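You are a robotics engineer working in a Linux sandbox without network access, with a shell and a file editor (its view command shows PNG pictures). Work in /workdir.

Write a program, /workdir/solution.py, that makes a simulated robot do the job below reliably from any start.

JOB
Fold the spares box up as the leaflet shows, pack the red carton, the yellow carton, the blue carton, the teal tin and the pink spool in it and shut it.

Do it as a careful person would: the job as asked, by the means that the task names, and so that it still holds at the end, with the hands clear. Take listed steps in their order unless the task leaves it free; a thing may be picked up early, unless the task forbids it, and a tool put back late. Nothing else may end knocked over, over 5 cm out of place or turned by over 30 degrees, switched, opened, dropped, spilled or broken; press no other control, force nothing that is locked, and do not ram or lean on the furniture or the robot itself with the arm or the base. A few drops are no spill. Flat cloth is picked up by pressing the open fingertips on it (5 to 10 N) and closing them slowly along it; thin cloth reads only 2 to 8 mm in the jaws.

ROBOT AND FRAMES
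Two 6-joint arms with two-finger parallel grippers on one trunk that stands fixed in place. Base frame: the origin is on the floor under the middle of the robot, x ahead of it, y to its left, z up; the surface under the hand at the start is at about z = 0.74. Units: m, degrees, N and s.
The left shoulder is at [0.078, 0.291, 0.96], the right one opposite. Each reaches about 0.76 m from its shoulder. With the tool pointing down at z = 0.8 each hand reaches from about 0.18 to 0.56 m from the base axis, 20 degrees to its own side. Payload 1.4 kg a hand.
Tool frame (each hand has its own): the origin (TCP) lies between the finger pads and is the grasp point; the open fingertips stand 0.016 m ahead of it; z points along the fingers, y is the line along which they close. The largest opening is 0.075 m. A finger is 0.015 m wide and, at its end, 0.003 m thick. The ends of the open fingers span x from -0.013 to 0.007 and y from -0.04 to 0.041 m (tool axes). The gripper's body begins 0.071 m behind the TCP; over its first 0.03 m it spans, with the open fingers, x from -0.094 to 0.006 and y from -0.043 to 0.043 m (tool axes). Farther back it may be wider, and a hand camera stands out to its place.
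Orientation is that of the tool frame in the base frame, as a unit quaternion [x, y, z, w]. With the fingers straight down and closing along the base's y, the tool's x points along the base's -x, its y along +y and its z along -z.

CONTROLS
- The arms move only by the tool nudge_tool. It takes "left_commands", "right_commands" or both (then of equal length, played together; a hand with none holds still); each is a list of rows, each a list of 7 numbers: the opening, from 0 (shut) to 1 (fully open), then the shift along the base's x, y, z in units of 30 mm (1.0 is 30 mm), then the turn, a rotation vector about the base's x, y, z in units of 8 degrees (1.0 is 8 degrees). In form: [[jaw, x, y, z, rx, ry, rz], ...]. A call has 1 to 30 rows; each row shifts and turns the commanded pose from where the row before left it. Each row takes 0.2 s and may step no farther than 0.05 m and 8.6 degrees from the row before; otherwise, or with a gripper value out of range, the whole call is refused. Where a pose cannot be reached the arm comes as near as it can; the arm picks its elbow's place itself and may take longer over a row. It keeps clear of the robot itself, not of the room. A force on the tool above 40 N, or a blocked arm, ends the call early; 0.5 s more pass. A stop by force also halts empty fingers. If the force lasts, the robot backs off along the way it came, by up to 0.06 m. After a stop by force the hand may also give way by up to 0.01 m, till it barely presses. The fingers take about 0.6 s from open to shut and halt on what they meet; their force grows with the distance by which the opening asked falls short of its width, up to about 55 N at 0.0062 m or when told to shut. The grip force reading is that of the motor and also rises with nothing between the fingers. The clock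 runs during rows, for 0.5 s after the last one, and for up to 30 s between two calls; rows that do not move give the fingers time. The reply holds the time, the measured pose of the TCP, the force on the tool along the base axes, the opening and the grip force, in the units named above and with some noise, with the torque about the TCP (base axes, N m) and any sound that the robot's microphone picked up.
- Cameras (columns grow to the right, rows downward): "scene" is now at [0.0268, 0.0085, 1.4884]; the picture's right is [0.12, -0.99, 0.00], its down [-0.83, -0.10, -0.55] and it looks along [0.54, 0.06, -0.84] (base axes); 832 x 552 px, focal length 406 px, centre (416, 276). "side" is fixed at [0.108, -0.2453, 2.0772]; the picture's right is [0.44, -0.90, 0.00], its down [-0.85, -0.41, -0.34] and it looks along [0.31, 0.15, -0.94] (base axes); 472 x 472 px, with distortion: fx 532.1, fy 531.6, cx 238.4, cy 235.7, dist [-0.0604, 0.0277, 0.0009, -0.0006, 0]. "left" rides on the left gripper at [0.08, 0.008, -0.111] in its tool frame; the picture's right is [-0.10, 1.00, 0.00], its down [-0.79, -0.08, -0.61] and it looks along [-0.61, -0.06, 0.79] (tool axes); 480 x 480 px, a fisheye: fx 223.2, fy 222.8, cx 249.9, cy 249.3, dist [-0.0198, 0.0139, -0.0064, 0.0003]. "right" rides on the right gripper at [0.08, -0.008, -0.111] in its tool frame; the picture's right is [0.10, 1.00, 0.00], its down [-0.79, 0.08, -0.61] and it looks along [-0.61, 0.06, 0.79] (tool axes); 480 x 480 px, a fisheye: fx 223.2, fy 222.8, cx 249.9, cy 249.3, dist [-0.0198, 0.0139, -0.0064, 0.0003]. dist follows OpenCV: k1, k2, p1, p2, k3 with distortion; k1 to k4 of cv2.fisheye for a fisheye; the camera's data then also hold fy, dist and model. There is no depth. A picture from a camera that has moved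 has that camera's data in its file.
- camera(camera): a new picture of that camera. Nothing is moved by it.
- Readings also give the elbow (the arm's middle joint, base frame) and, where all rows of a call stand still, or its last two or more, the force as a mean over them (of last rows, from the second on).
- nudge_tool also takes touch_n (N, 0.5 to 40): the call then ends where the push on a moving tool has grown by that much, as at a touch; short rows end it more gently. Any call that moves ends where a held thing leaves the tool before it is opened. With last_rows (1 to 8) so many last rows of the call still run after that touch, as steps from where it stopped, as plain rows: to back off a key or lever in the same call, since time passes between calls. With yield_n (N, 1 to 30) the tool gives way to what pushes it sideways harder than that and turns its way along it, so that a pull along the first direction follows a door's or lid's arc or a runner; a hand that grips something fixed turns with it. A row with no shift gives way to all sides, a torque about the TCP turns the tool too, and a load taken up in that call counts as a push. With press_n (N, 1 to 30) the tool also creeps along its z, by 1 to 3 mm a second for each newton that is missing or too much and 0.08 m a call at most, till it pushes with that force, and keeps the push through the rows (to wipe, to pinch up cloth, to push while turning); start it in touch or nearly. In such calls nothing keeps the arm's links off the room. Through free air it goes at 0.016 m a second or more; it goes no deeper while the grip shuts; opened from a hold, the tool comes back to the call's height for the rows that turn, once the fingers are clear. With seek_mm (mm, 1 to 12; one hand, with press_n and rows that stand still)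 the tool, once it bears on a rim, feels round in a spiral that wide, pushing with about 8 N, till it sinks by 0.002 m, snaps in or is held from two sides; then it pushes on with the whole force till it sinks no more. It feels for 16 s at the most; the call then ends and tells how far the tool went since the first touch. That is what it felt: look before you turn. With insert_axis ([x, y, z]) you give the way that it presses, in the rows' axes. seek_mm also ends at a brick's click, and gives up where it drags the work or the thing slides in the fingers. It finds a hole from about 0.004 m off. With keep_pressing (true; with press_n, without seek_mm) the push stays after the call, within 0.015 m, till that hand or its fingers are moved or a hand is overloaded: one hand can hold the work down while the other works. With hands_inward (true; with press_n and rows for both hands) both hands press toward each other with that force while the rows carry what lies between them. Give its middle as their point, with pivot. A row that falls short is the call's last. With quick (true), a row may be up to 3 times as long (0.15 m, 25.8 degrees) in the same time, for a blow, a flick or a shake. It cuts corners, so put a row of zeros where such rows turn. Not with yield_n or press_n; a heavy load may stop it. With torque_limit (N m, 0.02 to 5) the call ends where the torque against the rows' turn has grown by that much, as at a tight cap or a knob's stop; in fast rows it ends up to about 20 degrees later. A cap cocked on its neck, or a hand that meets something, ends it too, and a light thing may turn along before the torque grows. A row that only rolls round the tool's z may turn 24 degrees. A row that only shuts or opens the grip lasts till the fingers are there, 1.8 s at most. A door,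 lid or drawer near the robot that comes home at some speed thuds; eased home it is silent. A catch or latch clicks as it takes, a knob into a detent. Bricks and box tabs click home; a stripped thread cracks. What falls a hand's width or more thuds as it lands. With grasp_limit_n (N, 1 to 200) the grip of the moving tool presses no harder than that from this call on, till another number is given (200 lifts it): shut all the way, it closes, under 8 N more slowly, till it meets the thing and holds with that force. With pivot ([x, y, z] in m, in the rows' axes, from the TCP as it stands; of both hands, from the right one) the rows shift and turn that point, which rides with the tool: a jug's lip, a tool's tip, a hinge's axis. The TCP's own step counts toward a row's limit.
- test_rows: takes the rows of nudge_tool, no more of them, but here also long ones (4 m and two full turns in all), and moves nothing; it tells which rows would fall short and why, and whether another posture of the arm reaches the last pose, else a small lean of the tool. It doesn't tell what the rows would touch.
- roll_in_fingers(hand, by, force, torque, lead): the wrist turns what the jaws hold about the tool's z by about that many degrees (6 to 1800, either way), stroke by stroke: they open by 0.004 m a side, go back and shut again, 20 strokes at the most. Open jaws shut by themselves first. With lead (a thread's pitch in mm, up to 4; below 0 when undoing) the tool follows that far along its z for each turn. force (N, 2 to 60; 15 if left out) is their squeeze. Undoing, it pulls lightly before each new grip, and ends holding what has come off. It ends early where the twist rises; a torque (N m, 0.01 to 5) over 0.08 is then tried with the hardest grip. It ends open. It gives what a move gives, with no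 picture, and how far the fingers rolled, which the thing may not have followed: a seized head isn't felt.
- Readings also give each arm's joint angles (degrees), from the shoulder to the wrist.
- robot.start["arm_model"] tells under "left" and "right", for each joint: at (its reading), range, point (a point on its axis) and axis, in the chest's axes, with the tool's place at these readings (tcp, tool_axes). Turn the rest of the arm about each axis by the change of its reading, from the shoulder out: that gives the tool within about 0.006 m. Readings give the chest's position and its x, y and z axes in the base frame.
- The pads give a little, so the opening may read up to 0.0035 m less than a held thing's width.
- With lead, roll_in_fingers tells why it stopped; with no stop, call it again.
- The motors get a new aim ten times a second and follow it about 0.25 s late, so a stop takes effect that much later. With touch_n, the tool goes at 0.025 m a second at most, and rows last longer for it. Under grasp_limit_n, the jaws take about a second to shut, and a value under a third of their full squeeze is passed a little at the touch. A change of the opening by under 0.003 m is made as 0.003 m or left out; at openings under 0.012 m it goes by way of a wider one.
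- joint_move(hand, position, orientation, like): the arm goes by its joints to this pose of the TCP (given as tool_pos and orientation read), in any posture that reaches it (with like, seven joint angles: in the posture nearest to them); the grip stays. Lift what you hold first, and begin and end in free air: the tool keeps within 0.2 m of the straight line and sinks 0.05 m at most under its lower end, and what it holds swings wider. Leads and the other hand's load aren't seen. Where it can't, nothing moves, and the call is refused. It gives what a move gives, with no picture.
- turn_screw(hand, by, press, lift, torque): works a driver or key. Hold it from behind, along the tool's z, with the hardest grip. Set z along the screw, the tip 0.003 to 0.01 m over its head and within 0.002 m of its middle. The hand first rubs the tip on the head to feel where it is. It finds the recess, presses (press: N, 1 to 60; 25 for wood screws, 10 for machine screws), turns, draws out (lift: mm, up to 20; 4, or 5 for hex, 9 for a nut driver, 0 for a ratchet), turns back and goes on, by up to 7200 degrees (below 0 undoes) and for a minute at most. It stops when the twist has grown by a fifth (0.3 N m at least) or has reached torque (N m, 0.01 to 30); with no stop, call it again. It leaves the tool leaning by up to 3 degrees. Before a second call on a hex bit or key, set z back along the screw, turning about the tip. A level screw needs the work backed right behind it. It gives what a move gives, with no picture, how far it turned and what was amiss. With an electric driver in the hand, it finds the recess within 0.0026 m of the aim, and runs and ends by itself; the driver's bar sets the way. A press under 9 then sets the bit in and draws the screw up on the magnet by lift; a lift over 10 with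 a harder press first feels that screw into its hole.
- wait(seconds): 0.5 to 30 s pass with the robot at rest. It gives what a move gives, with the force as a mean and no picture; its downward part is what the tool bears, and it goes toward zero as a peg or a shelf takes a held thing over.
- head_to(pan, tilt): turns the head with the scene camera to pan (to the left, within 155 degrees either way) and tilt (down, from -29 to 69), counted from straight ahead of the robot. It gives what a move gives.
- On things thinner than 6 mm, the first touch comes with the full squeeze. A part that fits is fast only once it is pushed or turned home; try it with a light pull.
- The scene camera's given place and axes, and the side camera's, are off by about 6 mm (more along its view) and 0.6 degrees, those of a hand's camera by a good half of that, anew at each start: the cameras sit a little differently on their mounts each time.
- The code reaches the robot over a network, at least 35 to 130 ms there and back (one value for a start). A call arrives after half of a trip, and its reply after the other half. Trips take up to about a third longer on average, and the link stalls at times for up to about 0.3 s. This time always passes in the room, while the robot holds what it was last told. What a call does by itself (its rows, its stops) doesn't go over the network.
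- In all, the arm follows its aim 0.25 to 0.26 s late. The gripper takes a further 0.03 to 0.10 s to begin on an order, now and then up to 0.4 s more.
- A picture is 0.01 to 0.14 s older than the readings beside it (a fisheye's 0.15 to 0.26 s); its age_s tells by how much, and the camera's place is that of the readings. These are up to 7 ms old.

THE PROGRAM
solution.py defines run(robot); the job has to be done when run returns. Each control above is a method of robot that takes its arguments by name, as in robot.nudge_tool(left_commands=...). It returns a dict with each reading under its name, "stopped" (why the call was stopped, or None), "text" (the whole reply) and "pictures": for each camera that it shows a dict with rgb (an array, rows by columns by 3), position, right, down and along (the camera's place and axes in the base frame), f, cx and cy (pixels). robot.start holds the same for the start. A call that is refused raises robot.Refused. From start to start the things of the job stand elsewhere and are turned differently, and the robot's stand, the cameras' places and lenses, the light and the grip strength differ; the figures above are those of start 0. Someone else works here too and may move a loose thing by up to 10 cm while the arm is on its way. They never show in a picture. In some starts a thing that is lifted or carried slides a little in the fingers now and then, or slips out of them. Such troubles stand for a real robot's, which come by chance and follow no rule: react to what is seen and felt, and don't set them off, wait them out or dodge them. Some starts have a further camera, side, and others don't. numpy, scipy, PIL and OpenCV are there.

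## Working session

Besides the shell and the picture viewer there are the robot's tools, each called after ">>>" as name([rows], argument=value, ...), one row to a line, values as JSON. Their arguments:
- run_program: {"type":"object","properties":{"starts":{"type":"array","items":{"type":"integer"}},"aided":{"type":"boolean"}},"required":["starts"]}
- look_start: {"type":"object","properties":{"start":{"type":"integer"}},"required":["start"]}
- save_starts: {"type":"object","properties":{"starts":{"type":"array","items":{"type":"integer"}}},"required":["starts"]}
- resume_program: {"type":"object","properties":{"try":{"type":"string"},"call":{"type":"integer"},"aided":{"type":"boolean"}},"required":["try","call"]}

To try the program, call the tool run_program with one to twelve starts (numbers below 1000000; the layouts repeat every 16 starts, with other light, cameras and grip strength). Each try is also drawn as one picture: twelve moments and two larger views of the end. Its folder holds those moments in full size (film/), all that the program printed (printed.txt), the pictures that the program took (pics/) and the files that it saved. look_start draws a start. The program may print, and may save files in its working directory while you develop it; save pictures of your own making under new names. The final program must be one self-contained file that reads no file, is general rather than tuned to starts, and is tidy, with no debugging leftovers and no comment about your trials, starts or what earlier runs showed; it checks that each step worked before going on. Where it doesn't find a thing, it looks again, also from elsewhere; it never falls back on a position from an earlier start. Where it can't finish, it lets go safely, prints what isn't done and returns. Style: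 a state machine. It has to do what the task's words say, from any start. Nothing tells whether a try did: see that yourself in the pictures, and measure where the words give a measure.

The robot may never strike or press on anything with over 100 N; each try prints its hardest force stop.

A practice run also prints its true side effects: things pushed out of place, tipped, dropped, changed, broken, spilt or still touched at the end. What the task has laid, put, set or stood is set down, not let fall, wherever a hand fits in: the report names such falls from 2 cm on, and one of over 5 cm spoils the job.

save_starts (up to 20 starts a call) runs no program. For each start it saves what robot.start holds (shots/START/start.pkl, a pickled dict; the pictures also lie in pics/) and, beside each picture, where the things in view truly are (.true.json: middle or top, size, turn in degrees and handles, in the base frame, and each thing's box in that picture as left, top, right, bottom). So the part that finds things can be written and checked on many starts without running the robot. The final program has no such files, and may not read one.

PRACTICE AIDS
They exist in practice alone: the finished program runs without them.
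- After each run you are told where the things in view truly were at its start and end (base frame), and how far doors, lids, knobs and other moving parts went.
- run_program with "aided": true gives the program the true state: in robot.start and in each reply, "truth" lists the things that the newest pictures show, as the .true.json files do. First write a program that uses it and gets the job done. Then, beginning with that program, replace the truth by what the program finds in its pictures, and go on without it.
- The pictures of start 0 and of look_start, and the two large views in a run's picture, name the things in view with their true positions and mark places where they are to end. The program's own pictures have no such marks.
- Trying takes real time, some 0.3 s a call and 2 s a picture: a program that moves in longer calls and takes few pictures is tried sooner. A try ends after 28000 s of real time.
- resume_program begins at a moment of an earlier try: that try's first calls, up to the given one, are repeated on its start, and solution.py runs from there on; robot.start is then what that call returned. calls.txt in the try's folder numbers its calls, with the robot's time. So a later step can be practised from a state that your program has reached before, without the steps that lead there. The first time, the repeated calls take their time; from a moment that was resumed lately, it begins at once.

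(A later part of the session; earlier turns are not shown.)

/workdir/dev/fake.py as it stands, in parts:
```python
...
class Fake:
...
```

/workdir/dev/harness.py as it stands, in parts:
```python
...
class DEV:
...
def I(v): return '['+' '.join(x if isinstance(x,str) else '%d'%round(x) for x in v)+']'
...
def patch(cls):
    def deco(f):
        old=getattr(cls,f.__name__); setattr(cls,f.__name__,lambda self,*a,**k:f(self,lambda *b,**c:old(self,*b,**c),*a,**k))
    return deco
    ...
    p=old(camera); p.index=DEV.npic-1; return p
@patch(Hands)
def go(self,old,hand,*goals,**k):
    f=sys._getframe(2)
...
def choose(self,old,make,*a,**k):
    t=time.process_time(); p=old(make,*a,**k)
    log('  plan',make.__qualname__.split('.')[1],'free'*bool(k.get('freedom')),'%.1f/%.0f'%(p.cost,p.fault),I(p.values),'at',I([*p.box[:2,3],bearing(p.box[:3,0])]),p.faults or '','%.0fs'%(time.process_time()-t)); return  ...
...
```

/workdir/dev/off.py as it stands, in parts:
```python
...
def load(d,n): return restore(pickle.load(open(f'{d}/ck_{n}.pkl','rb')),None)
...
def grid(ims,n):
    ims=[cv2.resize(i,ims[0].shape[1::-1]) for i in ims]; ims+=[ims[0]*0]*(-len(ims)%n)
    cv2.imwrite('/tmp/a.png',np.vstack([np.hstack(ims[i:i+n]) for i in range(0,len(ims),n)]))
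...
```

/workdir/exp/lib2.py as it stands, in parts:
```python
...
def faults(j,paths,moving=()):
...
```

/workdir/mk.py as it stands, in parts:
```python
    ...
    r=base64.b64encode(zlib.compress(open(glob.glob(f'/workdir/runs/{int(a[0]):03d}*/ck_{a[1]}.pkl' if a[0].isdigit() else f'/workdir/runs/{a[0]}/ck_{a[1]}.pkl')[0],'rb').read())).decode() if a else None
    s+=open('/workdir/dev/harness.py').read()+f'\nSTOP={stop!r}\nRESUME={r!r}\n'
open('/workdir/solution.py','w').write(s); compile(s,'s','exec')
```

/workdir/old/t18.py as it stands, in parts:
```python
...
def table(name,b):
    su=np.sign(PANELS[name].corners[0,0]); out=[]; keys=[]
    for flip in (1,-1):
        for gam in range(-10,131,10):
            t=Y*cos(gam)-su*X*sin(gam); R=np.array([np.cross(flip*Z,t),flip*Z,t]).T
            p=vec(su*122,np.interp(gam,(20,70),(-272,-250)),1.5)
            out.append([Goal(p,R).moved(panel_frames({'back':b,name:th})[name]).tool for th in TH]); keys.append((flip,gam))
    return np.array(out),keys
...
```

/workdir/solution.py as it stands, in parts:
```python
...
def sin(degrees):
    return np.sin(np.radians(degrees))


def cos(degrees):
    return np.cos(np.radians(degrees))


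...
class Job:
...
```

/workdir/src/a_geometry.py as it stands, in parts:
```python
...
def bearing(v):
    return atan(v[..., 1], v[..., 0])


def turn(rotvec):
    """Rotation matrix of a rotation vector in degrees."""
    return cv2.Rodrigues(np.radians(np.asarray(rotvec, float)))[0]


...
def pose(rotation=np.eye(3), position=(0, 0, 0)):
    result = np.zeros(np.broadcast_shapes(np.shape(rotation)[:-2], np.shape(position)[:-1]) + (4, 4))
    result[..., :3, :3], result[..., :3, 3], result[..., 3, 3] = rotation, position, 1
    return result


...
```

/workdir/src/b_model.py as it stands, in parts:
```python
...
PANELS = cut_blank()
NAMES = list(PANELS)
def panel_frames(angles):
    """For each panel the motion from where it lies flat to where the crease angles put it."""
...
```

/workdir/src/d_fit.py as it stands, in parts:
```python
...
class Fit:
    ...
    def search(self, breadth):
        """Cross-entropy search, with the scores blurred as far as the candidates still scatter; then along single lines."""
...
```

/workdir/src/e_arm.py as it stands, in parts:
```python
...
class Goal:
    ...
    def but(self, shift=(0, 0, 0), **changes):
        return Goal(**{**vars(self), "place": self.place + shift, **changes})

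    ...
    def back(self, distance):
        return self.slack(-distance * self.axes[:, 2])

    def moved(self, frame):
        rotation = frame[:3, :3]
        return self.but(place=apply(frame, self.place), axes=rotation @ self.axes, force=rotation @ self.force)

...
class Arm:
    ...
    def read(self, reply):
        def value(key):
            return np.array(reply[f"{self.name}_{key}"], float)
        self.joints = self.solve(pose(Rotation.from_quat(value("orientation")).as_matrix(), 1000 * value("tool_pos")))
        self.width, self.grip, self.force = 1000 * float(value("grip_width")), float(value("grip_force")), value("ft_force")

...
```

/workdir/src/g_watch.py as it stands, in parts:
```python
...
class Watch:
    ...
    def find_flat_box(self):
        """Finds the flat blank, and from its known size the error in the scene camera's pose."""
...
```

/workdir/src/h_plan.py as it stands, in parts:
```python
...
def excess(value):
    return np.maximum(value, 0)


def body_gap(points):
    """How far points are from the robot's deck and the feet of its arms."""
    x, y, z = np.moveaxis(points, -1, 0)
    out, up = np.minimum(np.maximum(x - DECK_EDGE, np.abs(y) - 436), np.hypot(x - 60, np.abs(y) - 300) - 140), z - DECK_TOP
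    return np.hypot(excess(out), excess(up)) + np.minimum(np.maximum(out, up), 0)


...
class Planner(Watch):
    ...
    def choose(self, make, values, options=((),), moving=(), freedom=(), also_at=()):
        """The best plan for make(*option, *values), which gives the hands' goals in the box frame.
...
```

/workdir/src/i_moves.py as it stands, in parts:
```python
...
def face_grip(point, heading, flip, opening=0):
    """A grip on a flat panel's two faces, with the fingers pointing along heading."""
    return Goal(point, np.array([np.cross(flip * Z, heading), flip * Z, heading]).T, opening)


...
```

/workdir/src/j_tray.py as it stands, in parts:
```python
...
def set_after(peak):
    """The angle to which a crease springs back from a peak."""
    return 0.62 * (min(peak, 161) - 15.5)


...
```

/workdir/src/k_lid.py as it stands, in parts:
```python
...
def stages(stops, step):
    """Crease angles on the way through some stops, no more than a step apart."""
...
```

```bash
cd /tmp/off; for n in 6 7 14 12 10 1; do echo == $n; grep plan fake$n.txt | tail -5 | cut -c1-190; done; echo; cat > /workdir/dev/worst.py <<'EOF'
import sys,re
for f in sys.argv[2:]:
    L=[l for l in open(f) if l.startswith(('  plan','@'))]
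    for i,l in enumerate(L):
        if l.startswith('  plan') and ' free ' not in l:
            nxt=''.join(L[i+1:i+3]) if i+1<len(L) and ' free ' in L[i+1] else ''
            if 'carry' in nxt or 'drag' in nxt: continue
            if float(re.search(r'([\d.]+)/',l)[1])>float(sys.argv[1]): print(re.findall(r'\d+',f)[-1],l[7:170].rstrip())
EOF
python3 /workdir/dev/worst.py 9 fake*.txt
```

```text
== 6
  plan carry  0.0/0 [right near side 1 0 8] at [472 -291 38]  0s
  plan fold_ear  132.6/9 [-1 70 -11 5 149 -41 31] at [460 -301 36] {'lbody': 9, 'a0': 8} 1s
  plan fold_ear  6.5/3 [-1 163 -3 -75 167 -91 25] at [480 -316 34] {'a0': 3} 2s
  plan carry  0.0/0 [right near side 1 0 8] at [460 -301 36]  1s
  plan fold_ear  1835.6/13 [-1 163 -8 11 216 191 52] at [479 -317 33] {'ltable': 11, 'a0': 13, 'a1': 12} 1s
== 7
  plan carry  0.0/0 [right near side -1 0 8] at [399 -244 -2]  1s
  plan bend  25.7/5 [near side -1 1 22 3 33 43] at [390 -48 -25]  1s
  plan bend  395.3/17 [near side 1 1 20 8 25 10] at [400 -40 -31] {'lthings': 2, 'rjoints': 8} 2s
  plan bend  969.4/32 [near side 1 -1 20 8 32 10] at [390 -48 -25] {'rover': 9, 'rjoints': 14, 'rbody': 32} 1s
  plan bend  954.6/28 [near side 1 -1 20 8 22 10] at [396 -47 -29] {'rover': 10, 'rjoints': 13, 'rbody': 28} 2s
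== 14
  plan carry  0.0/0 [left front -1 0 8] at [360 -123 0]  0s
  plan bend  14.0/5 [near side -1 1 20 8 30 32] at [414 -65 -29]  1s
  plan bend  184.5/14 [near side 1 1 20 8 28 20] at [409 -53 -30] {'rjoints': 2} 2s
  plan bend  398.5/20 [near side 1 -1 20 8 15 10] at [414 -65 -29] {'rover': 10, 'rjoints': 13, 'rbody': 20} 1s
  plan bend  588.5/18 [near side 1 -1 20 8 12 10] at [407 -66 -32] {'rover': 8, 'rjoints': 11, 'rbody': 18} 3s
== 12
  plan sweep_side  83010.7/265 [1 0 12 0 0 0 -50 15] at [499 -279 -16] {'lover': 214, 'ljoints': 209, 'lnod': 265, 'lbody': 77, 'ltable': 20} 0s
  plan sweep_side  232.4/19 [1 51 -2 -16 18 59 -88 41] at [430 -26 -16] {'lthings': 3, 'a0': 5, 'a1': 4, 'edge': 2} 1s
  plan drag  0.0/0 [0 -30 0 0] at [499 -279 -16]  0s
  plan sweep_side  441.1/14 [1 73 30 0 -18 71 -42 16] at [430 -26 -16] {'lthings': 4, 'a0': 4, 'a1': 14} 1s
  plan sweep_side  752.6/25 [-1 -53 -5 -29 2 1 -69 42] at [412 -147 -16] {'rover': 5, 'rjoints': 7, 'rbody': 6, 'rtable': 5, 'edge': 25} 1s
== 10
  plan pack_spare  4.0/3 [180 9 20 0 20] at [417 -119 -4] {'lthings': 3} 1s
  plan pack_spare  7.7/2 [270 23 20 0 20] at [423 -78 -8] {'lthings': 2} 0s
  plan pack_spare  7.0/2 [270 13 20 0 20] at [378 -68 -4] {'lthings': 2} 1s
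  plan pack_spare  377.6/27 [0 15 20 0 20] at [423 -78 -8] {'lbody': 27} 0s
  plan pack_spare  378.0/27 [0 15 20 0 20] at [417 -55 -4] {'lbody': 27} 0s
== 1
  plan bend  1.2/0 [near side 1 1 20 8 25 10] at [477 -125 -50]  4s
  plan carry  0.0/0 [right near side -1 0 8] at [445 -217 -31]  1s
  plan bend  0.0/0 [near side 1 1 20 8 25 10] at [475 -127 -50]  1s
  plan bend  321.3/17 [near side 1 -1 20 8 6 10] at [475 -127 -50] {'rover': 7, 'rjoints': 10, 'rbody': 17} 1s
  plan bend  369.8/20 [front -1 -1 20 8 15 9] at [381 -48 -14] {'rover': 4, 'rjoints': 7, 'rnod': 5, 'rbody': 20} 2s

0 sweep_side  134.9/6 [-1 56 10 -27 -79 78 -148 8] at [514 -141 -2] {'lover': 3, 'ljoints': 6, 'rjoints': 4, 'rtable': 2, 'a0': 3, 'a1': 2} 0s
0 sweep_side  58.5/10 [1 43 26 -1 32 42 -65 31] at [475 -127 -2]  1s
0 pinch  966.8/29 [-1 36 -16] at [475 -127 -2] {'rover': 27, 'rjoints': 29, 'rnod': 7, 'rtable': 9} 0s
0 fold_ear  165.8/11 [1 70 9 0 120 -45 15] at [425 -144 -1] {'rover': 8, 'rjoints': 11} 0s
0 fold_ear  532.2/32 [1 70 -6 -94 178 -96 10] at [413 -191 11] {'rjoints': 32} 1s
0 fold_ear  18.5/3 [1 70 27 50 167 -54 16] at [455 -279 38] {'rjoints': 3} 1s
0 raise_lid  1077.2/7 [1 44 44 4 49] at [421 -161 31] {'lthings': 2, 'rover': 7, 'rjoints': 7} 1s
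0 bend  556.0/25 [near side 1 1 35 30 -4 58] at [472 -190 -26] {'rjoints': 25, 'rnod': 11} 1s
0 bend  279.4/18 [near side 1 -1 20 8 12 10] at [486 -113 -49] {'rover': 8, 'rjoints': 11, 'rbody': 18} 1s
0 bend  15.1/3 [near side 1 -1 20 8 8 10] at [561 -11 -43] {'rbody': 3} 4s
0 bend  210.9/17 [near side 1 -1 19 4 71] at [560 -9 -43] {'rjoints': 3, 'rnod': 10, 'rtable': 17} 2s
0 pack_spare  9.2/3 [270 26 20 0 20] at [437 -82 -4] {'lthings': 3} 0s
0 pack_spare  9.7/3 [270 26 20 0 20] at [424 -78 21] {'lthings': 3} 1s
1 sweep_side  873.3/11 [-1 67 16 -26 63 72 -263 -21] at [468 -151 1] {'lover': 8, 'ljoints': 11, 'rjoints': 3} 1s
1 fold_ear  63.9/7 [-1 70 -9 0 120 -45 15] at [385 -110 -9] {'rjoints': 7, 'rbody': 6} 1s
1 fold_ear  571.6/33 [1 70 -9 -99 180 -113 6] at [431 -184 10] {'rover': 2, 'rjoints': 33} 1s
1 fold_ear  21.3/3 [1 70 29 46 168 -52 18] at [450 -300 33] {'rjoints': 3} 1s
1 fold_ear  10.4/0 [-1 70 10 78 182 -30 2] at [447 -154 15]  2s
1 raise_lid  155.7/12 [1 61 7 16 28] at [445 -155 15] {'rover': 2, 'a0': 7, 'a1': 12} 0s
1 bend  360.3/18 [near side -1 1 47 -9 -1 63] at [445 -217 -31] {'lthings': 2, 'rjoints': 18, 'rnod': 8} 1s
1 bend  321.3/17 [near side 1 -1 20 8 6 10] at [475 -127 -50] {'rover': 7, 'rjoints': 10, 'rbody': 17} 1s
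1 bend  369.8/20 [front -1 -1 20 8 15 9] at [381 -48 -14] {'rover': 4, 'rjoints': 7, 'rnod': 5, 'rbody': 20} 2s
10 fold_ear  507.3/31 [1 70 -7 -97 175 -86 26] at [405 -194 8] {'rover': 2, 'rjoints': 31} 1s
10 fold_ear  29.8/4 [1 70 30 45 185 -40 19] at [440 -310 32] {'rjoints': 4} 1s
10 fold_ear  10.9/1 [-1 70 18 72 183 -56 15] at [413 -201 13]  2s
10 raise_lid  88.3/1 [1 60 26 16 34] at [412 -202 13]  1s
10 raise_lid  56.3/9 [1 66 -11 27 -3] at [406 -125 -6] {'lover': 2, 'a0': 4, 'a1': 9} 0s
10 bend  350.7/20 [near side -1 1 46 -5 -1 62] at [438 -201 -28] {'rjoints': 20, 'rnod': 8} 2s
10 bend  671.3/28 [near side 1 -1 20 8 15 10] at [434 -53 -37] {'rover': 10, 'rjoints': 13, 'rbody': 28} 1s
10 bend  380.0/22 [front -1 -1 21 14 7 10] at [439 -3 -43] {'rbody': 22} 3s
10 bend  942.3/28 [front -1 -1 -12 7 30] at [439 -1 -43] {'rover': 3, 'rjoints': 19, 'rnod': 28, 'rbody': 15} 1s
10 pack_spare  377.6/27 [0 15 20 0 20] at [423 -78 -8] {'lbody': 27} 0s
10 pack_spare  378.0/27 [0 15 20 0 20] at [417 -55 -4] {'lbody': 27} 0s
11 fold_ear  207.7/13 [1 163 10 -1 120 -45 18] at [409 -160 0] {'rover': 10, 'rjoints': 13} 1s
11 fold_ear  42.0/7 [-1 70 -8 0 120 -45 15] at [391 -163 -31] {'rbody': 7} 1s
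11 fold_ear  415.3/28 [1 70 -4 -89 178 -98 31] at [404 -205 7] {'rjoints': 28} 1s
11 fold_ear  99.1/13 [1 70 21 63 157 -73 18] at [418 -309 34] {'rjoints': 4, 'rbody': 13} 1s
11 raise_lid  267.4/3 [1 51 37 11 40] at [430 -215 14] {'rover': 3, 'rjoints': 2} 1s
11 bend  831.6/26 [near side -1 1 45 -1 -5 56] at [470 -199 -25] {'ljoints': 2, 'rjoints': 26, 'rnod': 15} 1s
11 bend  393.5/18 [near side 1 -1 20 8 4 10] at [484 -133 -49] {'rover': 10, 'rjoints': 13, 'rbody': 18} 2s
11 bend  152.6/15 [near side -1 -1 18 11 3 10] at [480 -111 -79] {'rjoints': 2, 'rbody': 15} 3s
11 bend  329.1/14 [near side -1 1 18 10 -35] at [478 -108 -79] {'rover': 5, 'rjoints': 11, 'rnod': 14, 'rbody': 14, 'rtable': 2} 2s
11 pack_spare  561.7/30 [270 31 20 0 20] at [490 -139 -23] {'lbody': 30, 'lthings': 4} 0s
11 pack_spare  10.3/4 [180 29 20 0 20] at [450 -96 3] {'lthings': 4} 0s
12 sweep_side  83010.7/265 [1 0 12 0 0 0 -50 15] at [499 -279 -16] {'lover': 214, 'ljoints': 209, 'lnod': 265, 'lbody': 77, 'ltable': 20} 0s
12 sweep_side  232.4/19 [1 51 -2 -16 18 59 -88 41] at [430 -26 -16] {'lthings': 3, 'a0': 5, 'a1': 4, 'edge': 2} 1s
12 sweep_side  441.1/14 [1 73 30 0 -18 71 -42 16] at [430 -26 -16] {'lthings': 4, 'a0': 4, 'a1': 14} 1s
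12 sweep_side  752.6/25 [-1 -53 -5 -29 2 1 -69 42] at [412 -147 -16] {'rover': 5, 'rjoints': 7, 'rbody': 6, 'rtable': 5, 'edge': 25} 1s
13 sweep_side  286.1/7 [-1 44 8 -33 -92 87 -143 7] at [452 -198 -12] {'ljoints': 3, 'rover': 4, 'rjoints': 7, 'rtable': 7, 'a0': 2, 'a1': 5} 1s
13 fold_ear  92.4/8 [1 70 10 1 120 -45 18] at [443 -185 -12] {'rover': 5, 'rjoints': 8} 1s
13 fold_ear  9.5/0 [-1 70 -17 2 121 -50 24] at [425 -170 -22]  1s
13 fold_ear  576.1/33 [1 70 -10 -77 180 -98 18] at [419 -220 4] {'rjoints': 33, 'a0': 2} 1s
13 fold_ear  9.8/0 [1 70 -9 -67 172 -25 32] at [373 -161 -28]  2s
13 fold_ear  9.5/0 [1 70 -9 -76 173 -46 36] at [372 -163 -28]  1s
13 fold_ear  543.1/30 [-1 163 9 62 206 -76 45] at [372 -163 -28] {'lover': 3, 'lthings': 8, 'rjoints': 30, 'a1': 6} 1s
13 raise_lid  153.0/2 [1 55 24 14 36] at [426 -202 14] {'rover': 2, 'rjoints': 2} 0s
13 bend  598.1/26 [near side -1 1 50 2 -3 57] at [467 -196 -26] {'rjoints': 26, 'rnod': 12} 1s
13 bend  286.2/14 [near side 1 -1 20 8 4 10] at [481 -120 -48] {'rover': 10, 'rjoints': 13, 'rbody': 14} 1s
13 bend  147.5/15 [near side 1 -1 20 8 3 10] at [500 -67 -51] {'rjoints': 2, 'rbody': 15} 3s
13 bend  444.0/17 [near side -1 -1 60 33 57] at [500 -65 -51] {'rjoints': 10, 'rnod': 17, 'rbody': 10, 'rtable': 11} 2s
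13 pack_spare  35.0/7 [270 24 20 0 20] at [460 -124 -24] {'lbody': 7, 'lthings': 3} 0s
14 pinch  231.4/20 [-1 27 -18] at [348 -234 -1] {'rbody': 20, 'rtable': 2} 0s
14 pinch  89.8/10 [-1 0 0] at [397 -197 -4] {'rbody': 10} 0s
14 pinch  87.7/10 [-1 0 0] at [402 -179 -2] {'rbody': 9} 0s
14 sweep_side  359.1/20 [1 5 20 -10 11 22 -50 11] at [408 -85 -2] {'lthings': 4, 'a0': 2, 'a1': 12} 1s
14 fold_ear  256.8/14 [1 163 10 11 122 -46 20] at [393 -197 -4] {'rover': 11, 'rjoints': 14, 'rthings': 3} 1s
14 fold_ear  80.3/11 [1 163 2 -2 120 -48 18] at [357 -176 -33] {'a1': 2} 2s
14 fold_ear  325.3/18 [-1 70 -13 5 123 -53 26] at [356 -177 -33] {'rbody': 18} 1s
14 fold_ear  442.9/27 [1 70 -1 -89 182 -106 37] at [390 -247 1] {'rjoints': 27, 'rthings': 11} 1s
14 fold_ear  13.2/1 [1 70 -1 -97 169 -89 32] at [328 -177 -17]  3s
14 fold_ear  16.0/2 [1 70 -6 -79 179 -66 38] at [327 -177 -17] {'lthings': 2, 'rjoints': 2} 1s
14 fold_ear  10.1/1 [1 70 -6 -61 171 -37 42] at [329 -210 -26]  2s
14 fold_ear  202.9/13 [-1 70 7 85 194 -89 45] at [327 -177 -17] {'rbody': 13, 'a1': 2} 1s
14 raise_lid  29.3/7 [1 67 3 23 4] at [407 -210 -5] {'rnod': 2, 'a0': 7} 0s
14 bend  2711.4/32 [near side 1 1 21 12 -7 72] at [360 -123 0] {'rjoints': 29, 'rnod': 32} 2s
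14 bend  145.5/14 [near side 1 1 28 19 16 43] at [416 -66 -29] {'rjoints': 2} 4s
14 bend  14.0/5 [near side -1 1 20 8 30 32] at [414 -65 -29]  1s
14 bend  184.5/14 [near side 1 1 20 8 28 20] at [409 -53 -30] {'rjoints': 2} 2s
14 bend  398.5/20 [near side 1 -1 20 8 15 10] at [414 -65 -29] {'rover': 10, 'rjoints': 13, 'rbody': 20} 1s
14 bend  588.5/18 [near side 1 -1 20 8 12 10] at [407 -66 -32] {'rover': 8, 'rjoints': 11, 'rbody': 18} 3s
15 sweep_side  18.7/5 [1 33 19 7 12 33 -84 44] at [413 -247 -10] {'a0': 5} 1s
15 sweep_side  36.3/6 [1 13 15 1 59 34 -61 33] at [390 -188 -10] {'rbody': 6, 'a0': 3, 'a1': 2} 1s
15 fold_ear  367.2/16 [1 70 15 -1 120 -45 19] at [413 -247 -10] {'rover': 13, 'rjoints': 16} 1s
15 fold_ear  43.3/8 [-1 70 -11 24 118 -47 23] at [414 -192 -25] {'rjoints': 3, 'rbody': 8} 1s
15 fold_ear  534.2/32 [1 70 -6 -43 194 -54 43] at [416 -236 4] {'rjoints': 32, 'a0': 2} 1s
15 fold_ear  747.5/29 [1 70 42 46 170 -42 22] at [394 -350 25] {'rjoints': 2, 'rbody': 29} 1s
15 roll_over  12.3/1 [1 -9 8 34 -3 -59 55 30] at [421 -276 6]  1s
15 raise_lid  65.5/1 [1 56 30 17 31] at [391 -203 15]  1s
15 bend  583.3/24 [near side 1 1 43 26 -3 57] at [461 -210 -29] {'rjoints': 24, 'rnod': 12} 1s
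15 bend  395.2/20 [front -1 -1 56 32 10 10] at [457 -116 -40] {'rover': 9, 'rjoints': 12, 'rbody': 20} 1s
15 bend  151.9/15 [near side -1 -1 20 8 3 10] at [477 -123 -72] {'rbody': 15} 3s
15 bend  1829.4/35 [near side -1 1 18 10 2] at [476 -121 -72] {'rover': 6, 'rjoints': 25, 'rnod': 35, 'rbody': 3, 'rthings': 14} 1s
15 pack_spare  45.1/9 [270 37 20 0 20] at [449 -152 -17] {'ljoints': 2, 'lthings': 9} 0s
2 pinch  6532.1/66 [-1 43 -38] at [495 -96 5] {'rover': 63, 'rjoints': 66, 'rnod': 59, 'rtable': 15} 0s
2 fold_ear  161.7/11 [1 70 9 0 120 -45 15] at [417 -129 2] {'rover': 8, 'rjoints': 11} 0s
2 fold_ear  9.4/0 [-1 70 -17 0 120 -45 15] at [448 -103 -14]  1s
2 fold_ear  706.5/36 [1 70 -12 -80 187 -111 9] at [437 -169 16] {'rover': 4, 'rjoints': 36, 'a1': 2} 1s
2 fold_ear  15.1/4 [-1 163 -3 -4 191 -18 40] at [494 -278 40] {'a0': 4} 2s
2 fold_ear  29.7/4 [1 70 30 39 161 -69 24] at [492 -293 37] {'rjoints': 4} 1s
2 roll_over  9.2/0 [1 -11 8 31 -13 -53 66 33] at [444 -237 11]  1s
2 raise_lid  30.0/5 [1 56 3 23 21] at [404 -148 14] {'a0': 5, 'a1': 4} 0s
2 bend  830.3/31 [near side 1 1 27 29 -6 51] at [502 -174 -23] {'rjoints': 31, 'rnod': 15} 1s
2 bend  246.2/14 [near side 1 -1 20 8 4 10] at [502 -105 -47] {'rover': 9, 'rjoints': 12, 'rbody': 14} 1s
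2 bend  150.9/15 [near side 1 -1 20 8 3 10] at [478 -62 -50] {'rjoints': 2, 'rbody': 15} 3s
2 bend  559.7/24 [near side 1 -1 60 19 33] at [479 -62 -50] {'rjoints': 15, 'rnod': 24, 'rbody': 11} 2s
2 pack_spare  10.7/3 [270 25 20 0 20] at [458 -131 -26] {'lthings': 3} 0s
2 pack_spare  9.1/3 [270 26 20 0 20] at [434 -85 -13] {'lthings': 3} 0s
3 sweep_side  52.6/8 [-1 1 13 -5 11 10 -60 17] at [395 -131 9] {'lthings': 4, 'rjoints': 3, 'a1': 8} 1s
3 fold_ear  10.3/1 [-1 70 -20 4 122 -52 20] at [398 -147 -13]  1s
3 fold_ear  436.8/29 [1 70 -3 -89 165 -111 16] at [406 -213 8] {'rjoints': 29, 'a0': 2, 'a1': 2} 1s
3 fold_ear  9.7/0 [1 70 -5 -76 174 -21 29] at [379 -185 -24]  2s
3 fold_ear  9.1/0 [1 70 -5 -70 173 -21 33] at [378 -186 -24]  1s
3 fold_ear  12.5/1 [-1 70 22 63 181 -75 37] at [378 -186 -24]  1s
3 fold_ear  14.8/1 [-1 70 17 96 177 -31 17] at [389 -234 3]  2s
3 fold_ear  333.8/21 [-1 163 -2 64 208 -81 49] at [378 -186 -24] {'lover': 2, 'ltable': 6, 'lthings': 6, 'rjoints': 21, 'a0': 3, 'a1': 6} 1s
3 bend  333.6/18 [near side -1 1 48 -6 -2 63] at [442 -213 -29] {'rjoints': 18, 'rnod': 9} 2s
3 bend  455.5/18 [near side 1 -1 20 8 5 10] at [425 -44 -33] {'rover': 11, 'rjoints': 14, 'rbody': 18} 1s
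3 bend  281.5/17 [front -1 -1 16 18 8 10] at [446 -49 -44] {'rover': 3, 'rjoints': 6, 'rbody': 17} 2s
3 bend  362.1/18 [front -1 -1 -22 9 26] at [445 -47 -44] {'rover': 6, 'rjoints': 9, 'rnod': 18, 'rbody': 7, 'rthings': 6} 1s
4 sweep_side  16.9/2 [1 -35 17 -2 54 58 -41 27] at [488 -106 4] {'a0': 2} 1s
4 pinch  50.3/6 [-1 27 -17] at [444 -137 4] {'rover': 6, 'rjoints': 2} 0s
4 fold_ear  233.2/13 [1 70 12 0 120 -45 15] at [421 -147 2] {'rover': 10, 'rjoints': 13} 0s
4 fold_ear  622.2/35 [1 70 -12 -91 172 -89 10] at [440 -178 11] {'rover': 2, 'rjoints': 35} 1s
4 fold_ear  20.5/3 [1 70 28 48 170 -47 13] at [464 -302 35] {'rjoints': 3} 1s
4 raise_lid  57.3/8 [1 74 -3 22 19] at [424 -172 7] {'a0': 4, 'a1': 8} 0s
4 bend  410.4/20 [near side -1 1 23 -10 -3 62] at [456 -214 -30] {'rjoints': 20, 'rnod': 8} 1s
4 bend  655.6/27 [near side 1 -1 20 8 10 10] at [478 -126 -50] {'rover': 11, 'rjoints': 14, 'rbody': 27} 1s
4 bend  416.1/24 [near side -1 -1 9 38 6 10] at [497 -224 -74] {'rbody': 24} 3s
4 bend  784.9/17 [near side -1 -1 84 44 32] at [495 -226 -74] {'lover': 8, 'ljoints': 3, 'lthings': 15, 'rjoints': 10, 'rnod': 14, 'rbody': 17, 'a0': 11, 'a1': 9} 2s
4 pack_spare  186.2/14 [270 29 20 0 20] at [461 -190 -38] {'lbody': 14, 'lthings': 4} 0s
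5 sweep_side  28.2/3 [1 37 21 -8 39 51 -24 29] at [401 -201 -5] {'rbody': 3, 'a0': 3, 'a1': 2} 1s
5 pinch  484.1/22 [-1 21 -27] at [452 -274 -5] {'rover': 22, 'rjoints': 19, 'rnod': 7} 0s
5 fold_ear  346.9/16 [1 70 11 1 120 -45 18] at [426 -217 -3] {'rover': 13, 'rjoints': 16, 'rnod': 3} 1s
5 fold_ear  53.6/9 [-1 70 -12 -16 116 -60 18] at [388 -204 -24] {'rbody': 9} 1s
5 fold_ear  603.2/34 [1 70 -12 -98 168 -65 20] at [435 -218 8] {'rover': 2, 'rjoints': 34} 1s
5 fold_ear  88.2/11 [1 70 23 68 190 -98 18] at [407 -345 29] {'rjoints': 4, 'rbody': 11} 1s
5 raise_lid  47.7/7 [1 55 3 19 12] at [388 -161 11] {'a0': 3, 'a1': 7} 0s
5 bend  873.1/29 [near side -1 1 28 -11 -6 53] at [482 -191 -23] {'rjoints': 29, 'rnod': 16} 1s
5 bend  384.1/17 [near side 1 -1 20 8 5 10] at [484 -116 -46] {'rover': 12, 'rjoints': 15, 'rbody': 17} 1s
5 bend  228.0/18 [near side 1 -1 20 8 8 10] at [464 -110 -56] {'rbody': 18} 3s
5 bend  461.4/21 [near side 1 -1 68 12 28] at [464 -109 -56] {'ljoints': 2, 'rjoints': 12, 'rnod': 21, 'rbody': 9, 'rthings': 2, 'a0': 3} 1s
5 pack_spare  11.7/4 [270 29 20 0 20] at [415 -117 -12] {'lthings': 4} 0s
6 sweep_side  28.4/6 [1 3 17 -2 4 42 -96 39] at [450 -100 -10] {'a0': 2, 'a1': 6} 1s
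6 sweep_side  10.2/3 [-1 -12 6 24 -28 10 -35 34] at [432 -192 -10] {'lthings': 3} 1s
6 fold_ear  74.7/10 [-1 70 -19 4 121 -46 15] at [378 -134 -10] {'rjoints': 4, 'rbody': 10} 1s
6 fold_ear  587.2/34 [1 70 -11 -74 190 -114 6] at [429 -196 8] {'rjoints': 34} 1s
6 fold_ear  117.5/10 [-1 70 -8 -24 172 -56 21] at [472 -291 38] {'lbody': 10, 'a0': 9, 'a1': 2} 1s
6 fold_ear  132.6/9 [-1 70 -11 5 149 -41 31] at [460 -301 36] {'lbody': 9, 'a0': 8} 1s
6 fold_ear  1835.6/13 [-1 163 -8 11 216 191 52] at [479 -317 33] {'ltable': 11, 'a0': 13, 'a1': 12} 1s
7 pinch  19.7/6 [1 0 0] at [334 -203 -13]  0s
7 pinch  394.0/24 [-1 26 20] at [343 -220 -13] {'rbody': 13} 0s
7 sweep_side  10.2/1 [-1 40 4 -22 -43 45 -73 30] at [401 -349 10]  2s
7 sweep_side  445.8/20 [-1 -10 13 6 21 -9 -50 31] at [386 -212 4] {'lover': 9, 'lthings': 6, 'rbody': 20, 'a0': 3, 'a1': 7} 1s
7 fold_ear  252.7/20 [-1 70 8 -6 123 -36 32] at [401 -349 10] {'rover': 2, 'rjoints': 20, 'rthings': 8} 1s
7 fold_ear  157.9/9 [1 163 19 3 120 -45 15] at [363 -207 -14] {'rover': 4, 'rjoints': 7, 'rthings': 3} 2s
7 fold_ear  69.8/7 [1 163 19 3 120 -44 14] at [363 -207 -14] {'rover': 4, 'rjoints': 7, 'rthings': 3} 1s
7 fold_ear  100.5/12 [1 163 1 0 120 -45 17] at [388 61 -10] {'rjoints': 2} 2s
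7 fold_ear  1394.2/36 [-1 70 -44 55 142 -33 19] at [363 -207 -14] {'rjoints': 11, 'rbody': 36} 1s
7 fold_ear  638.7/21 [-1 163 -22 -56 169 -80 15] at [349 -274 13] {'lbody': 4, 'rover': 18, 'rjoints': 21, 'rnod': 3, 'a0': 2, 'a1': 2} 1s
7 fold_ear  14.5/1 [-1 70 -9 -65 167 -88 32] at [405 -383 21]  3s
7 fold_ear  84.4/11 [1 70 18 86 183 -34 30] at [403 -383 21] {'rjoints': 6, 'rbody': 11} 2s
7 raise_lid  12.1/1 [1 56 22 22 22] at [399 -244 -2]  1s
7 raise_lid  30.1/6 [1 58 -6 32 7] at [356 -168 -5] {'a0': 5, 'a1': 6} 1s
7 bend  126395.4/214 [front 1 1 -51 -15 -15 78] at [399 -244 -2] {'lover': 7, 'ljoints': 10, 'lthings': 3, 'rover': 76, 'rjoints': 142, 'rnod': 214, 'a0': 3, 'a1': 5
7 bend  199.8/13 [front -1 1 20 -1 13 52] at [391 -47 -25] {'lthings': 2, 'rjoints': 3, 'rnod': 4, 'a1': 2} 3s
7 bend  25.7/5 [near side -1 1 22 3 33 43] at [390 -48 -25]  1s
7 bend  395.3/17 [near side 1 1 20 8 25 10] at [400 -40 -31] {'lthings': 2, 'rjoints': 8} 2s
7 bend  969.4/32 [near side 1 -1 20 8 32 10] at [390 -48 -25] {'rover': 9, 'rjoints': 14, 'rbody': 32} 1s
7 bend  954.6/28 [near side 1 -1 20 8 22 10] at [396 -47 -29] {'rover': 10, 'rjoints': 13, 'rbody': 28} 2s
8 sweep_side  10.3/2 [-1 -3 10 29 16 34 -30 32] at [426 -156 -7] {'lthings': 2, 'a0': 2} 1s
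8 fold_ear  23.1/4 [-1 70 -11 0 120 -45 15] at [377 -124 -10] {'rjoints': 3, 'rbody': 4} 1s
8 fold_ear  447.2/29 [1 70 -3 -84 176 -109 25] at [389 -166 14] {'lbody': 5, 'rover': 2, 'rjoints': 29, 'a0': 2, 'a1': 4} 1s
8 fold_ear  20.6/3 [1 70 28 49 170 -46 14] at [437 -303 35] {'rjoints': 3} 1s
8 raise_lid  194.9/2 [1 51 26 12 37] at [426 -210 16] {'rover': 2, 'rjoints': 2} 1s
8 bend  446.5/22 [near side 1 1 37 34 -3 61] at [461 -216 -29] {'rjoints': 22, 'rnod': 9} 1s
8 bend  298.9/19 [near side 1 -1 20 8 9 10] at [480 -128 -49] {'rover': 8, 'rjoints': 11, 'rbody': 19} 1s
8 bend  155.8/16 [near side 1 -1 20 8 5 10] at [484 -137 -61] {'rbody': 16} 3s
8 bend  356.3/19 [near side 1 -1 75 -3 29] at [484 -134 -61] {'rjoints': 11, 'rnod': 19, 'rbody': 9, 'a0': 4} 1s
8 pack_spare  9.3/3 [270 26 20 0 20] at [406 -141 -15] {'lthings': 3} 0s
9 fold_ear  119.6/9 [1 70 7 0 120 -45 15] at [452 -171 -11] {'rover': 6, 'rjoints': 9, 'rnod': 2} 0s
9 fold_ear  873.8/39 [1 70 -15 -82 172 -88 20] at [429 -182 12] {'rover': 3, 'rjoints': 39, 'rnod': 5} 1s
9 fold_ear  29.5/4 [1 70 28 50 170 -45 15] at [421 -309 32] {'rjoints': 4, 'rbody': 4} 1s
9 raise_lid  97.8/1 [1 55 24 16 34] at [437 -223 9]  1s
9 bend  574.7/26 [near side -1 1 28 -4 -2 58] at [457 -202 -27] {'rjoints': 26, 'rnod': 12} 1s
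9 bend  294.3/18 [near side 1 -1 20 8 11 10] at [477 -121 -48] {'rover': 8, 'rjoints': 11, 'rbody': 18} 1s
9 bend  115.2/13 [near side -1 -1 20 8 3 10] at [482 -135 -62] {'rbody': 13} 3s
9 bend  672.4/25 [near side 1 -1 70 -5 34] at [480 -132 -62] {'ljoints': 3, 'rjoints': 15, 'rnod': 25, 'rbody': 10, 'rtable': 2, 'a0': 2, 'a1': 2} 1s
9 pack_spare  17.2/5 [270 33 20 0 20] at [440 -153 -14] {'lthings': 5} 0s
```

```bash
cd /workdir && python3 - <<'EOF'
exec(open('/workdir/dev/off.py').read())
for n in (10,12,7,14,5):
    T=pickle.load(open(f'/workdir/shots/{n}/T.pkl','rb')); print(n,[I([*1000*np.array(T[k]['centre'][:2]),T[k]['yaw']]) for k in SPARES])
grid([cv2.imread(glob.glob(f'/workdir/shots/{n}/pics/*scene.png')[0])[::1,::1] for n in (12,7,14,10)],2)
EOF
```

```text
10 ['[270 180 -78]', '[358 161 -92]', '[455 184 -76]', '[292 279 -118]', '[375 255 -81]']
12 ['[364 -8 -109]', '[509 46 -110]', '[609 -11 -81]', '[421 96 -119]', '[546 124 -99]']
7 ['[244 22 -124]', '[354 28 -74]', '[465 59 -90]', '[328 123 -79]', '[402 114 -91]']
14 ['[229 63 -99]', '[339 69 -97]', '[427 86 -105]', '[272 161 -117]', '[360 175 -87]']
5 ['[325 64 -63]', '[418 35 -88]', '[536 47 -92]', '[414 126 -110]', '[499 175 -85]']
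```

View /tmp/a.png

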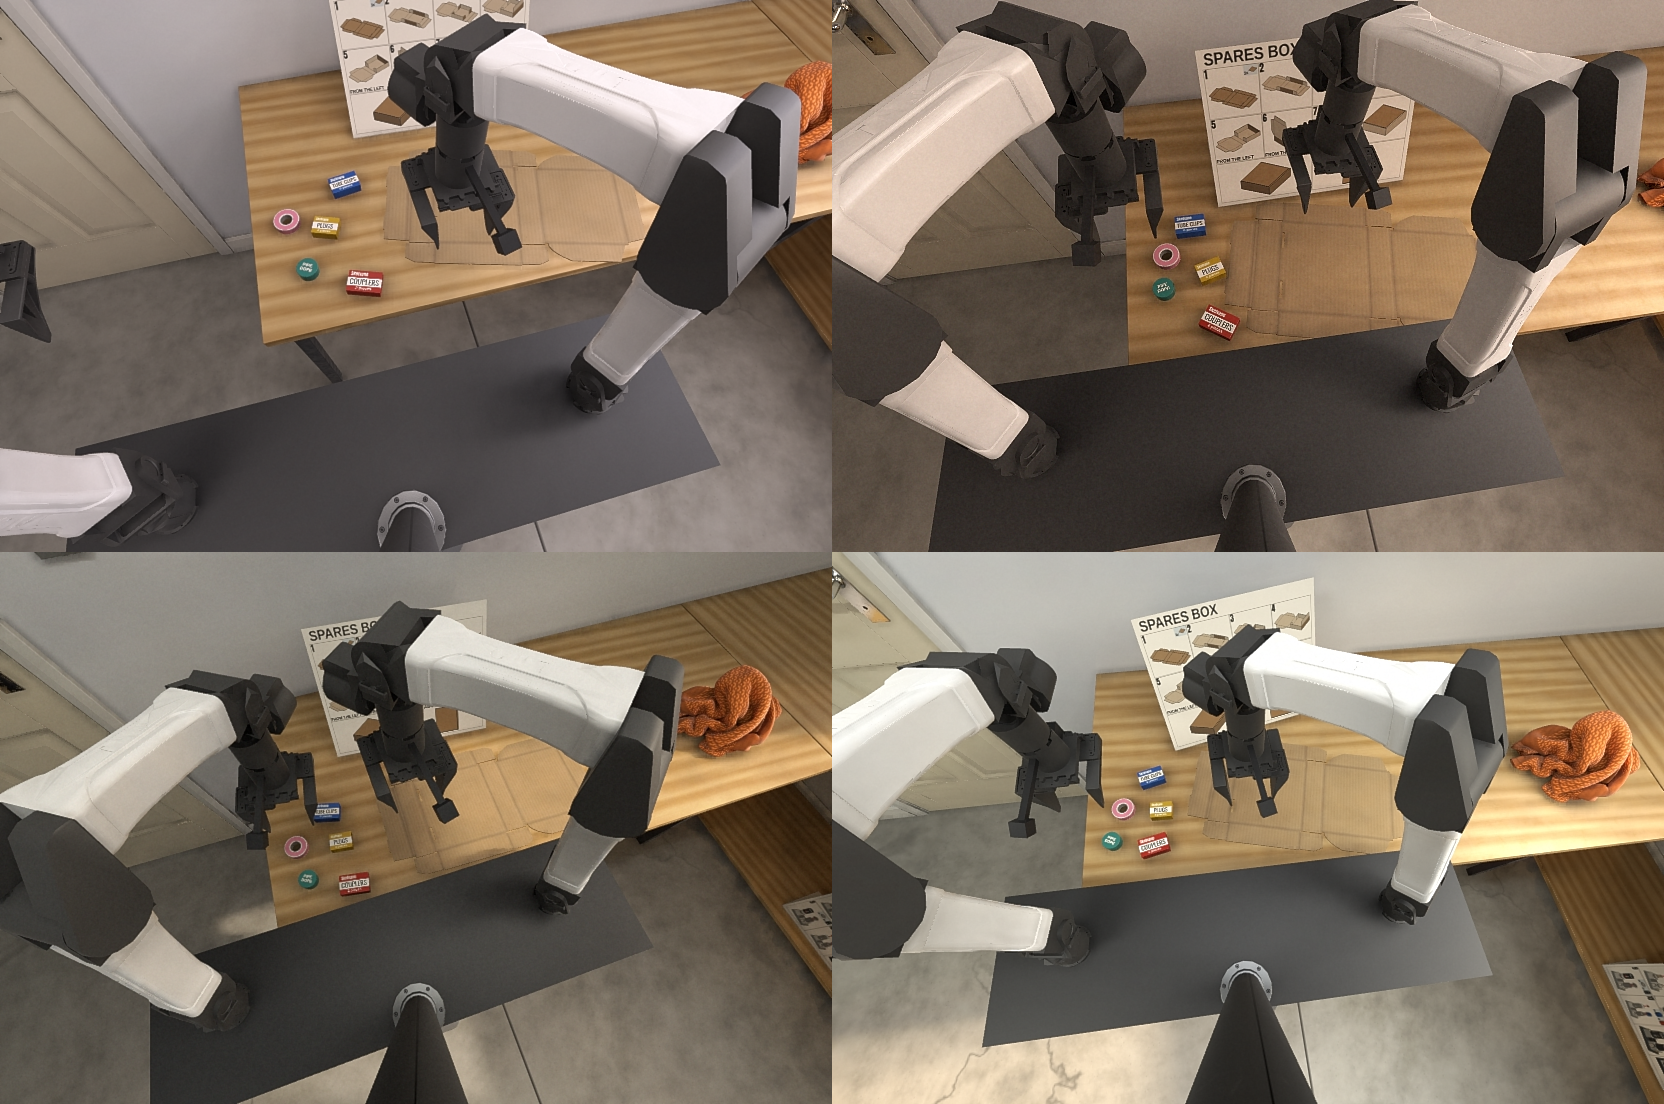

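```bash
cd /workdir && python3 - <<'EOF'
p='/workdir/src/h_plan.py'; s=open(p).read()
s=s.replace("return np.hypot(excess(out), excess(up)) + np.minimum(np.maximum(out, up), 0)","return np.hypot(excess(out), excess(up)) - np.sqrt(excess(-out) * excess(-up))")
open(p,'w').write(s)
p='/workdir/dev/harness.py'; s=open(p).read()
a=s.index("    t=time.process_time(); p=old(make,*a,**k)"); b=s.index("@patch(Hands)\ndef calibrate")
s=s[:a]+'''    t=time.process_time(); p=old(make,*a,**k); free=len(a)>3
    line=' '.join(map(str,(make.__qualname__.split('.')[-3 if '.' in make.__qualname__ else 0],*(a[2][:1] if len(a)>2 else ()),'%.1f/%.0f'%(p.cost,p.fault),I(p.values),'at',I([*p.box[:2,3],bearing(p.box[:3,0])]),p.faults or '')))
    if not free: DEV.plan=line
    log('    plan','free'*free,line,'%.0fs'%(time.process_time()-t)); return p
@patch(Hands)
def arrange(self,old,*a,**k):
    n=DEV.n
    try: return old(*a,**k)
    finally: log('=',DEV.plan,'moved'*(DEV.n>n))
'''+s[b:]
open(p,'w').write(s)
EOF
cat > dev/worst.py <<'EOF'
import sys,re
for f in sys.argv[2:]:
    for l in open(f):
        if l.startswith('=') and float(re.search(r'([\d.]+)/',l)[1])>float(sys.argv[1]): print(re.findall(r'\d+',f)[-1],l[2:150].rstrip().replace("'",''))
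EOF
cat > /tmp/m1.py <<'EOF'
import sys; sys.argv=sys.argv[:1]
exec(open('/workdir/dev/fake.py').read())
def log(*a): pass
j=Job(Fake(11)); j.find_flat_box(); j.spares={}; j.table.distance+=500; j.table.edge=0
j.angles.update({n:90 for n in NAMES if 'side' in n or n.endswith('ear')},**ROLLED,back=30,lid=12)
for name,flip,rest,peak in (('far wing',1,0,168),('far wing',1,55,168),('far wing',-1,55,168),('far wing',1,0,105),('near wing',-1,55,168),('near wing',1,0,95)):
    out=PANELS[name].outward; A={**j.angles,name:rest}
    def grip(angles,skew,rise):
        goal=face_grip((0,-270,1.5),Y*cos(skew)-out*sin(skew),flip,20)
        return goal.but(out*126).moved(panel_frames({**angles,'back':30+rise*np.interp(angles[name],(rest,peak),(0,1))})[name])
    def make(*v):
        g=[grip(a,*v) for a in stages([A,{name:peak}],45)]; return {'right':g+[g[0].back(38),grip({**A,name:set_after(peak)},*v).back(36)]}
    print(name,flip,rest,peak)
    for d in (340,380,420,460):
        row=[]
        for yaw in (-75,-60,-45,-30,-15,0,20):
            j.box=pose(turn(Z*yaw),(60+d*cos(25),-300+d*sin(25),740)); p=j.choose(make,[(25,8),(10,20)],moving=['back']); row.append('%4d%-9s'%(min(p.cost,999),I(p.values)*bool(p.cost<25)))
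        print(d,*row)
EOF
python3 /tmp/m1.py
```

```text
far wing 1 0 168
340  999           999           999           999           999           999           999         
380  999           999           999           999           401           999           999         
420  999           999           999            28           530           999           999         
460    0[29 10]      0[25 10]      0[23 10]     43           755           999           999         
far wing 1 55 168
340  999           999           999           999           999           999           999         
380  999           999           999           999           326           999           999         
420  999           999           999            13[18 60]    442           999           999         
460    0[25 10]      0[25 10]      0[25 10]     15[17 61]    648           999           999         
far wing -1 55 168
340  999           999           999           999           999           999           999         
380  999           999           999           999            21[4 10]     999           999         
420  999           999           999            45            19[3 10]     999           999         
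460  999           999           974           198            21[3 10]     999           999         
far wing 1 0 105
340  999           999           999           999           999           643           999         
380  999           999           999           999           102           783           999         
420  999           999           999             5[8 10]     108           999           999         
460    0[29 10]      0[25 10]      0[23 10]      5[8 10]     150           999           999         
near wing -1 55 168
340  999           999           999           999           999           999           999         
380  999           999           999           999           116           999           999         
420  999           999           999             0[25 10]     46           999           999         
460    0[25 10]      0[25 10]      0[25 10]      0[25 10]     10[22 10]    999           999         
near wing 1 0 95
340  999           999           999           999           999             0[25 10]     12[45 10]  
380  999           999           999           999             5[9 10]       0[23 10]      2[38 10]  
420  999           999           999           189             0[23 10]      0[25 10]      0[34 10]  
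460  999           999           999            51             0[23 10]      0[25 10]      0[32 6]   
```

```bash
cd /workdir && cat > /tmp/m1.py <<'EOF'
import sys; sys.argv=sys.argv[:1]
exec(open('/workdir/dev/fake.py').read())
def log(*a): pass
j=Job(Fake(11)); j.find_flat_box(); j.spares={}; j.table.distance+=500; j.table.edge=0
j.angles.update({n:90 for n in NAMES if 'side' in n or n.endswith('ear')},**ROLLED,back=30,lid=12)
for name,flip,rest,peak in (('far wing',1,0,168),('far wing',1,55,168),('near wing',-1,0,168),('near wing',-1,55,168)):
    out=PANELS[name].outward; A={**j.angles,name:rest}
    def grip(angles,b0,skew,b,rise):
        goal=face_grip((0,-270,1.5),Y*cos(skew)-out*sin(skew),flip,20)
        return goal.but(out*126).moved(panel_frames({**angles,'back':b0+b+rise*np.interp(angles[name],(rest,peak),(0,1))})[name])
    def make(*v):
        g=[grip(a,*v) for a in stages([A,{name:peak}],45)]; return {'right':g+[g[0].back(38),grip({**A,name:set_after(peak)},*v).back(36)]}
    print(name,flip,rest,peak)
    for d in (340,380,420):
        row=[]
        for yaw in (-45,-35,-25,-15,0,15):
            j.box=pose(turn(Z*yaw),(60+d*cos(25),-300+d*sin(25),740)); p=j.choose(make,[(25,8),(0,15),(0,20)],[(5,),(30,),(55,),(80,)],moving=['back']); v=p.values
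            row.append('%4d%-11s'%(min(p.cost,999),I([v[1],v[0]+v[2],v[0]+v[2]+v[3]]) if p.cost<25 else max(p.faults or {'':0},key=p.faults.get)))
        print(d,*row)
EOF
python3 /tmp/m1.py
```

```text
far wing 1 0 168
340  999rnod         999             999rjoints      999rjoints      645rjoints      999rjoints    
380  999             999rjoints      999rjoints      308rjoints      999rjoints      999rnod       
420  999             196rjoints      100rjoints      486rjoints      999rjoints      999rnod       
far wing 1 55 168
340  999             999             999rjoints      999rjoints      520rjoints      887rjoints    
380  999             999             999rjoints      206rjoints      999rjoints      999rjoints    
420  999             189              50rjoints      359rjoints      999rjoints      999rnod       
near wing -1 0 168
340  999             999             999rnod         999rnod          30rjoints      999rjoints    
380  999             999             999               1[24 81 50]    95rjoints      999rjoints    
420  999             185               0[25 55 55]    12[22 89 43]   240rjoints      999rjoints    
near wing -1 55 168
340  999             999             999             999               0[16 61 66]     1[13 82 82] 
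380  999             999             999               0[23 54 53]     1[13 62 61]     3[10 81 81] 
420  999             185               0[25 30 30]     0[22 53 50]     2[10 62 60]     9[6 86 81]  
```

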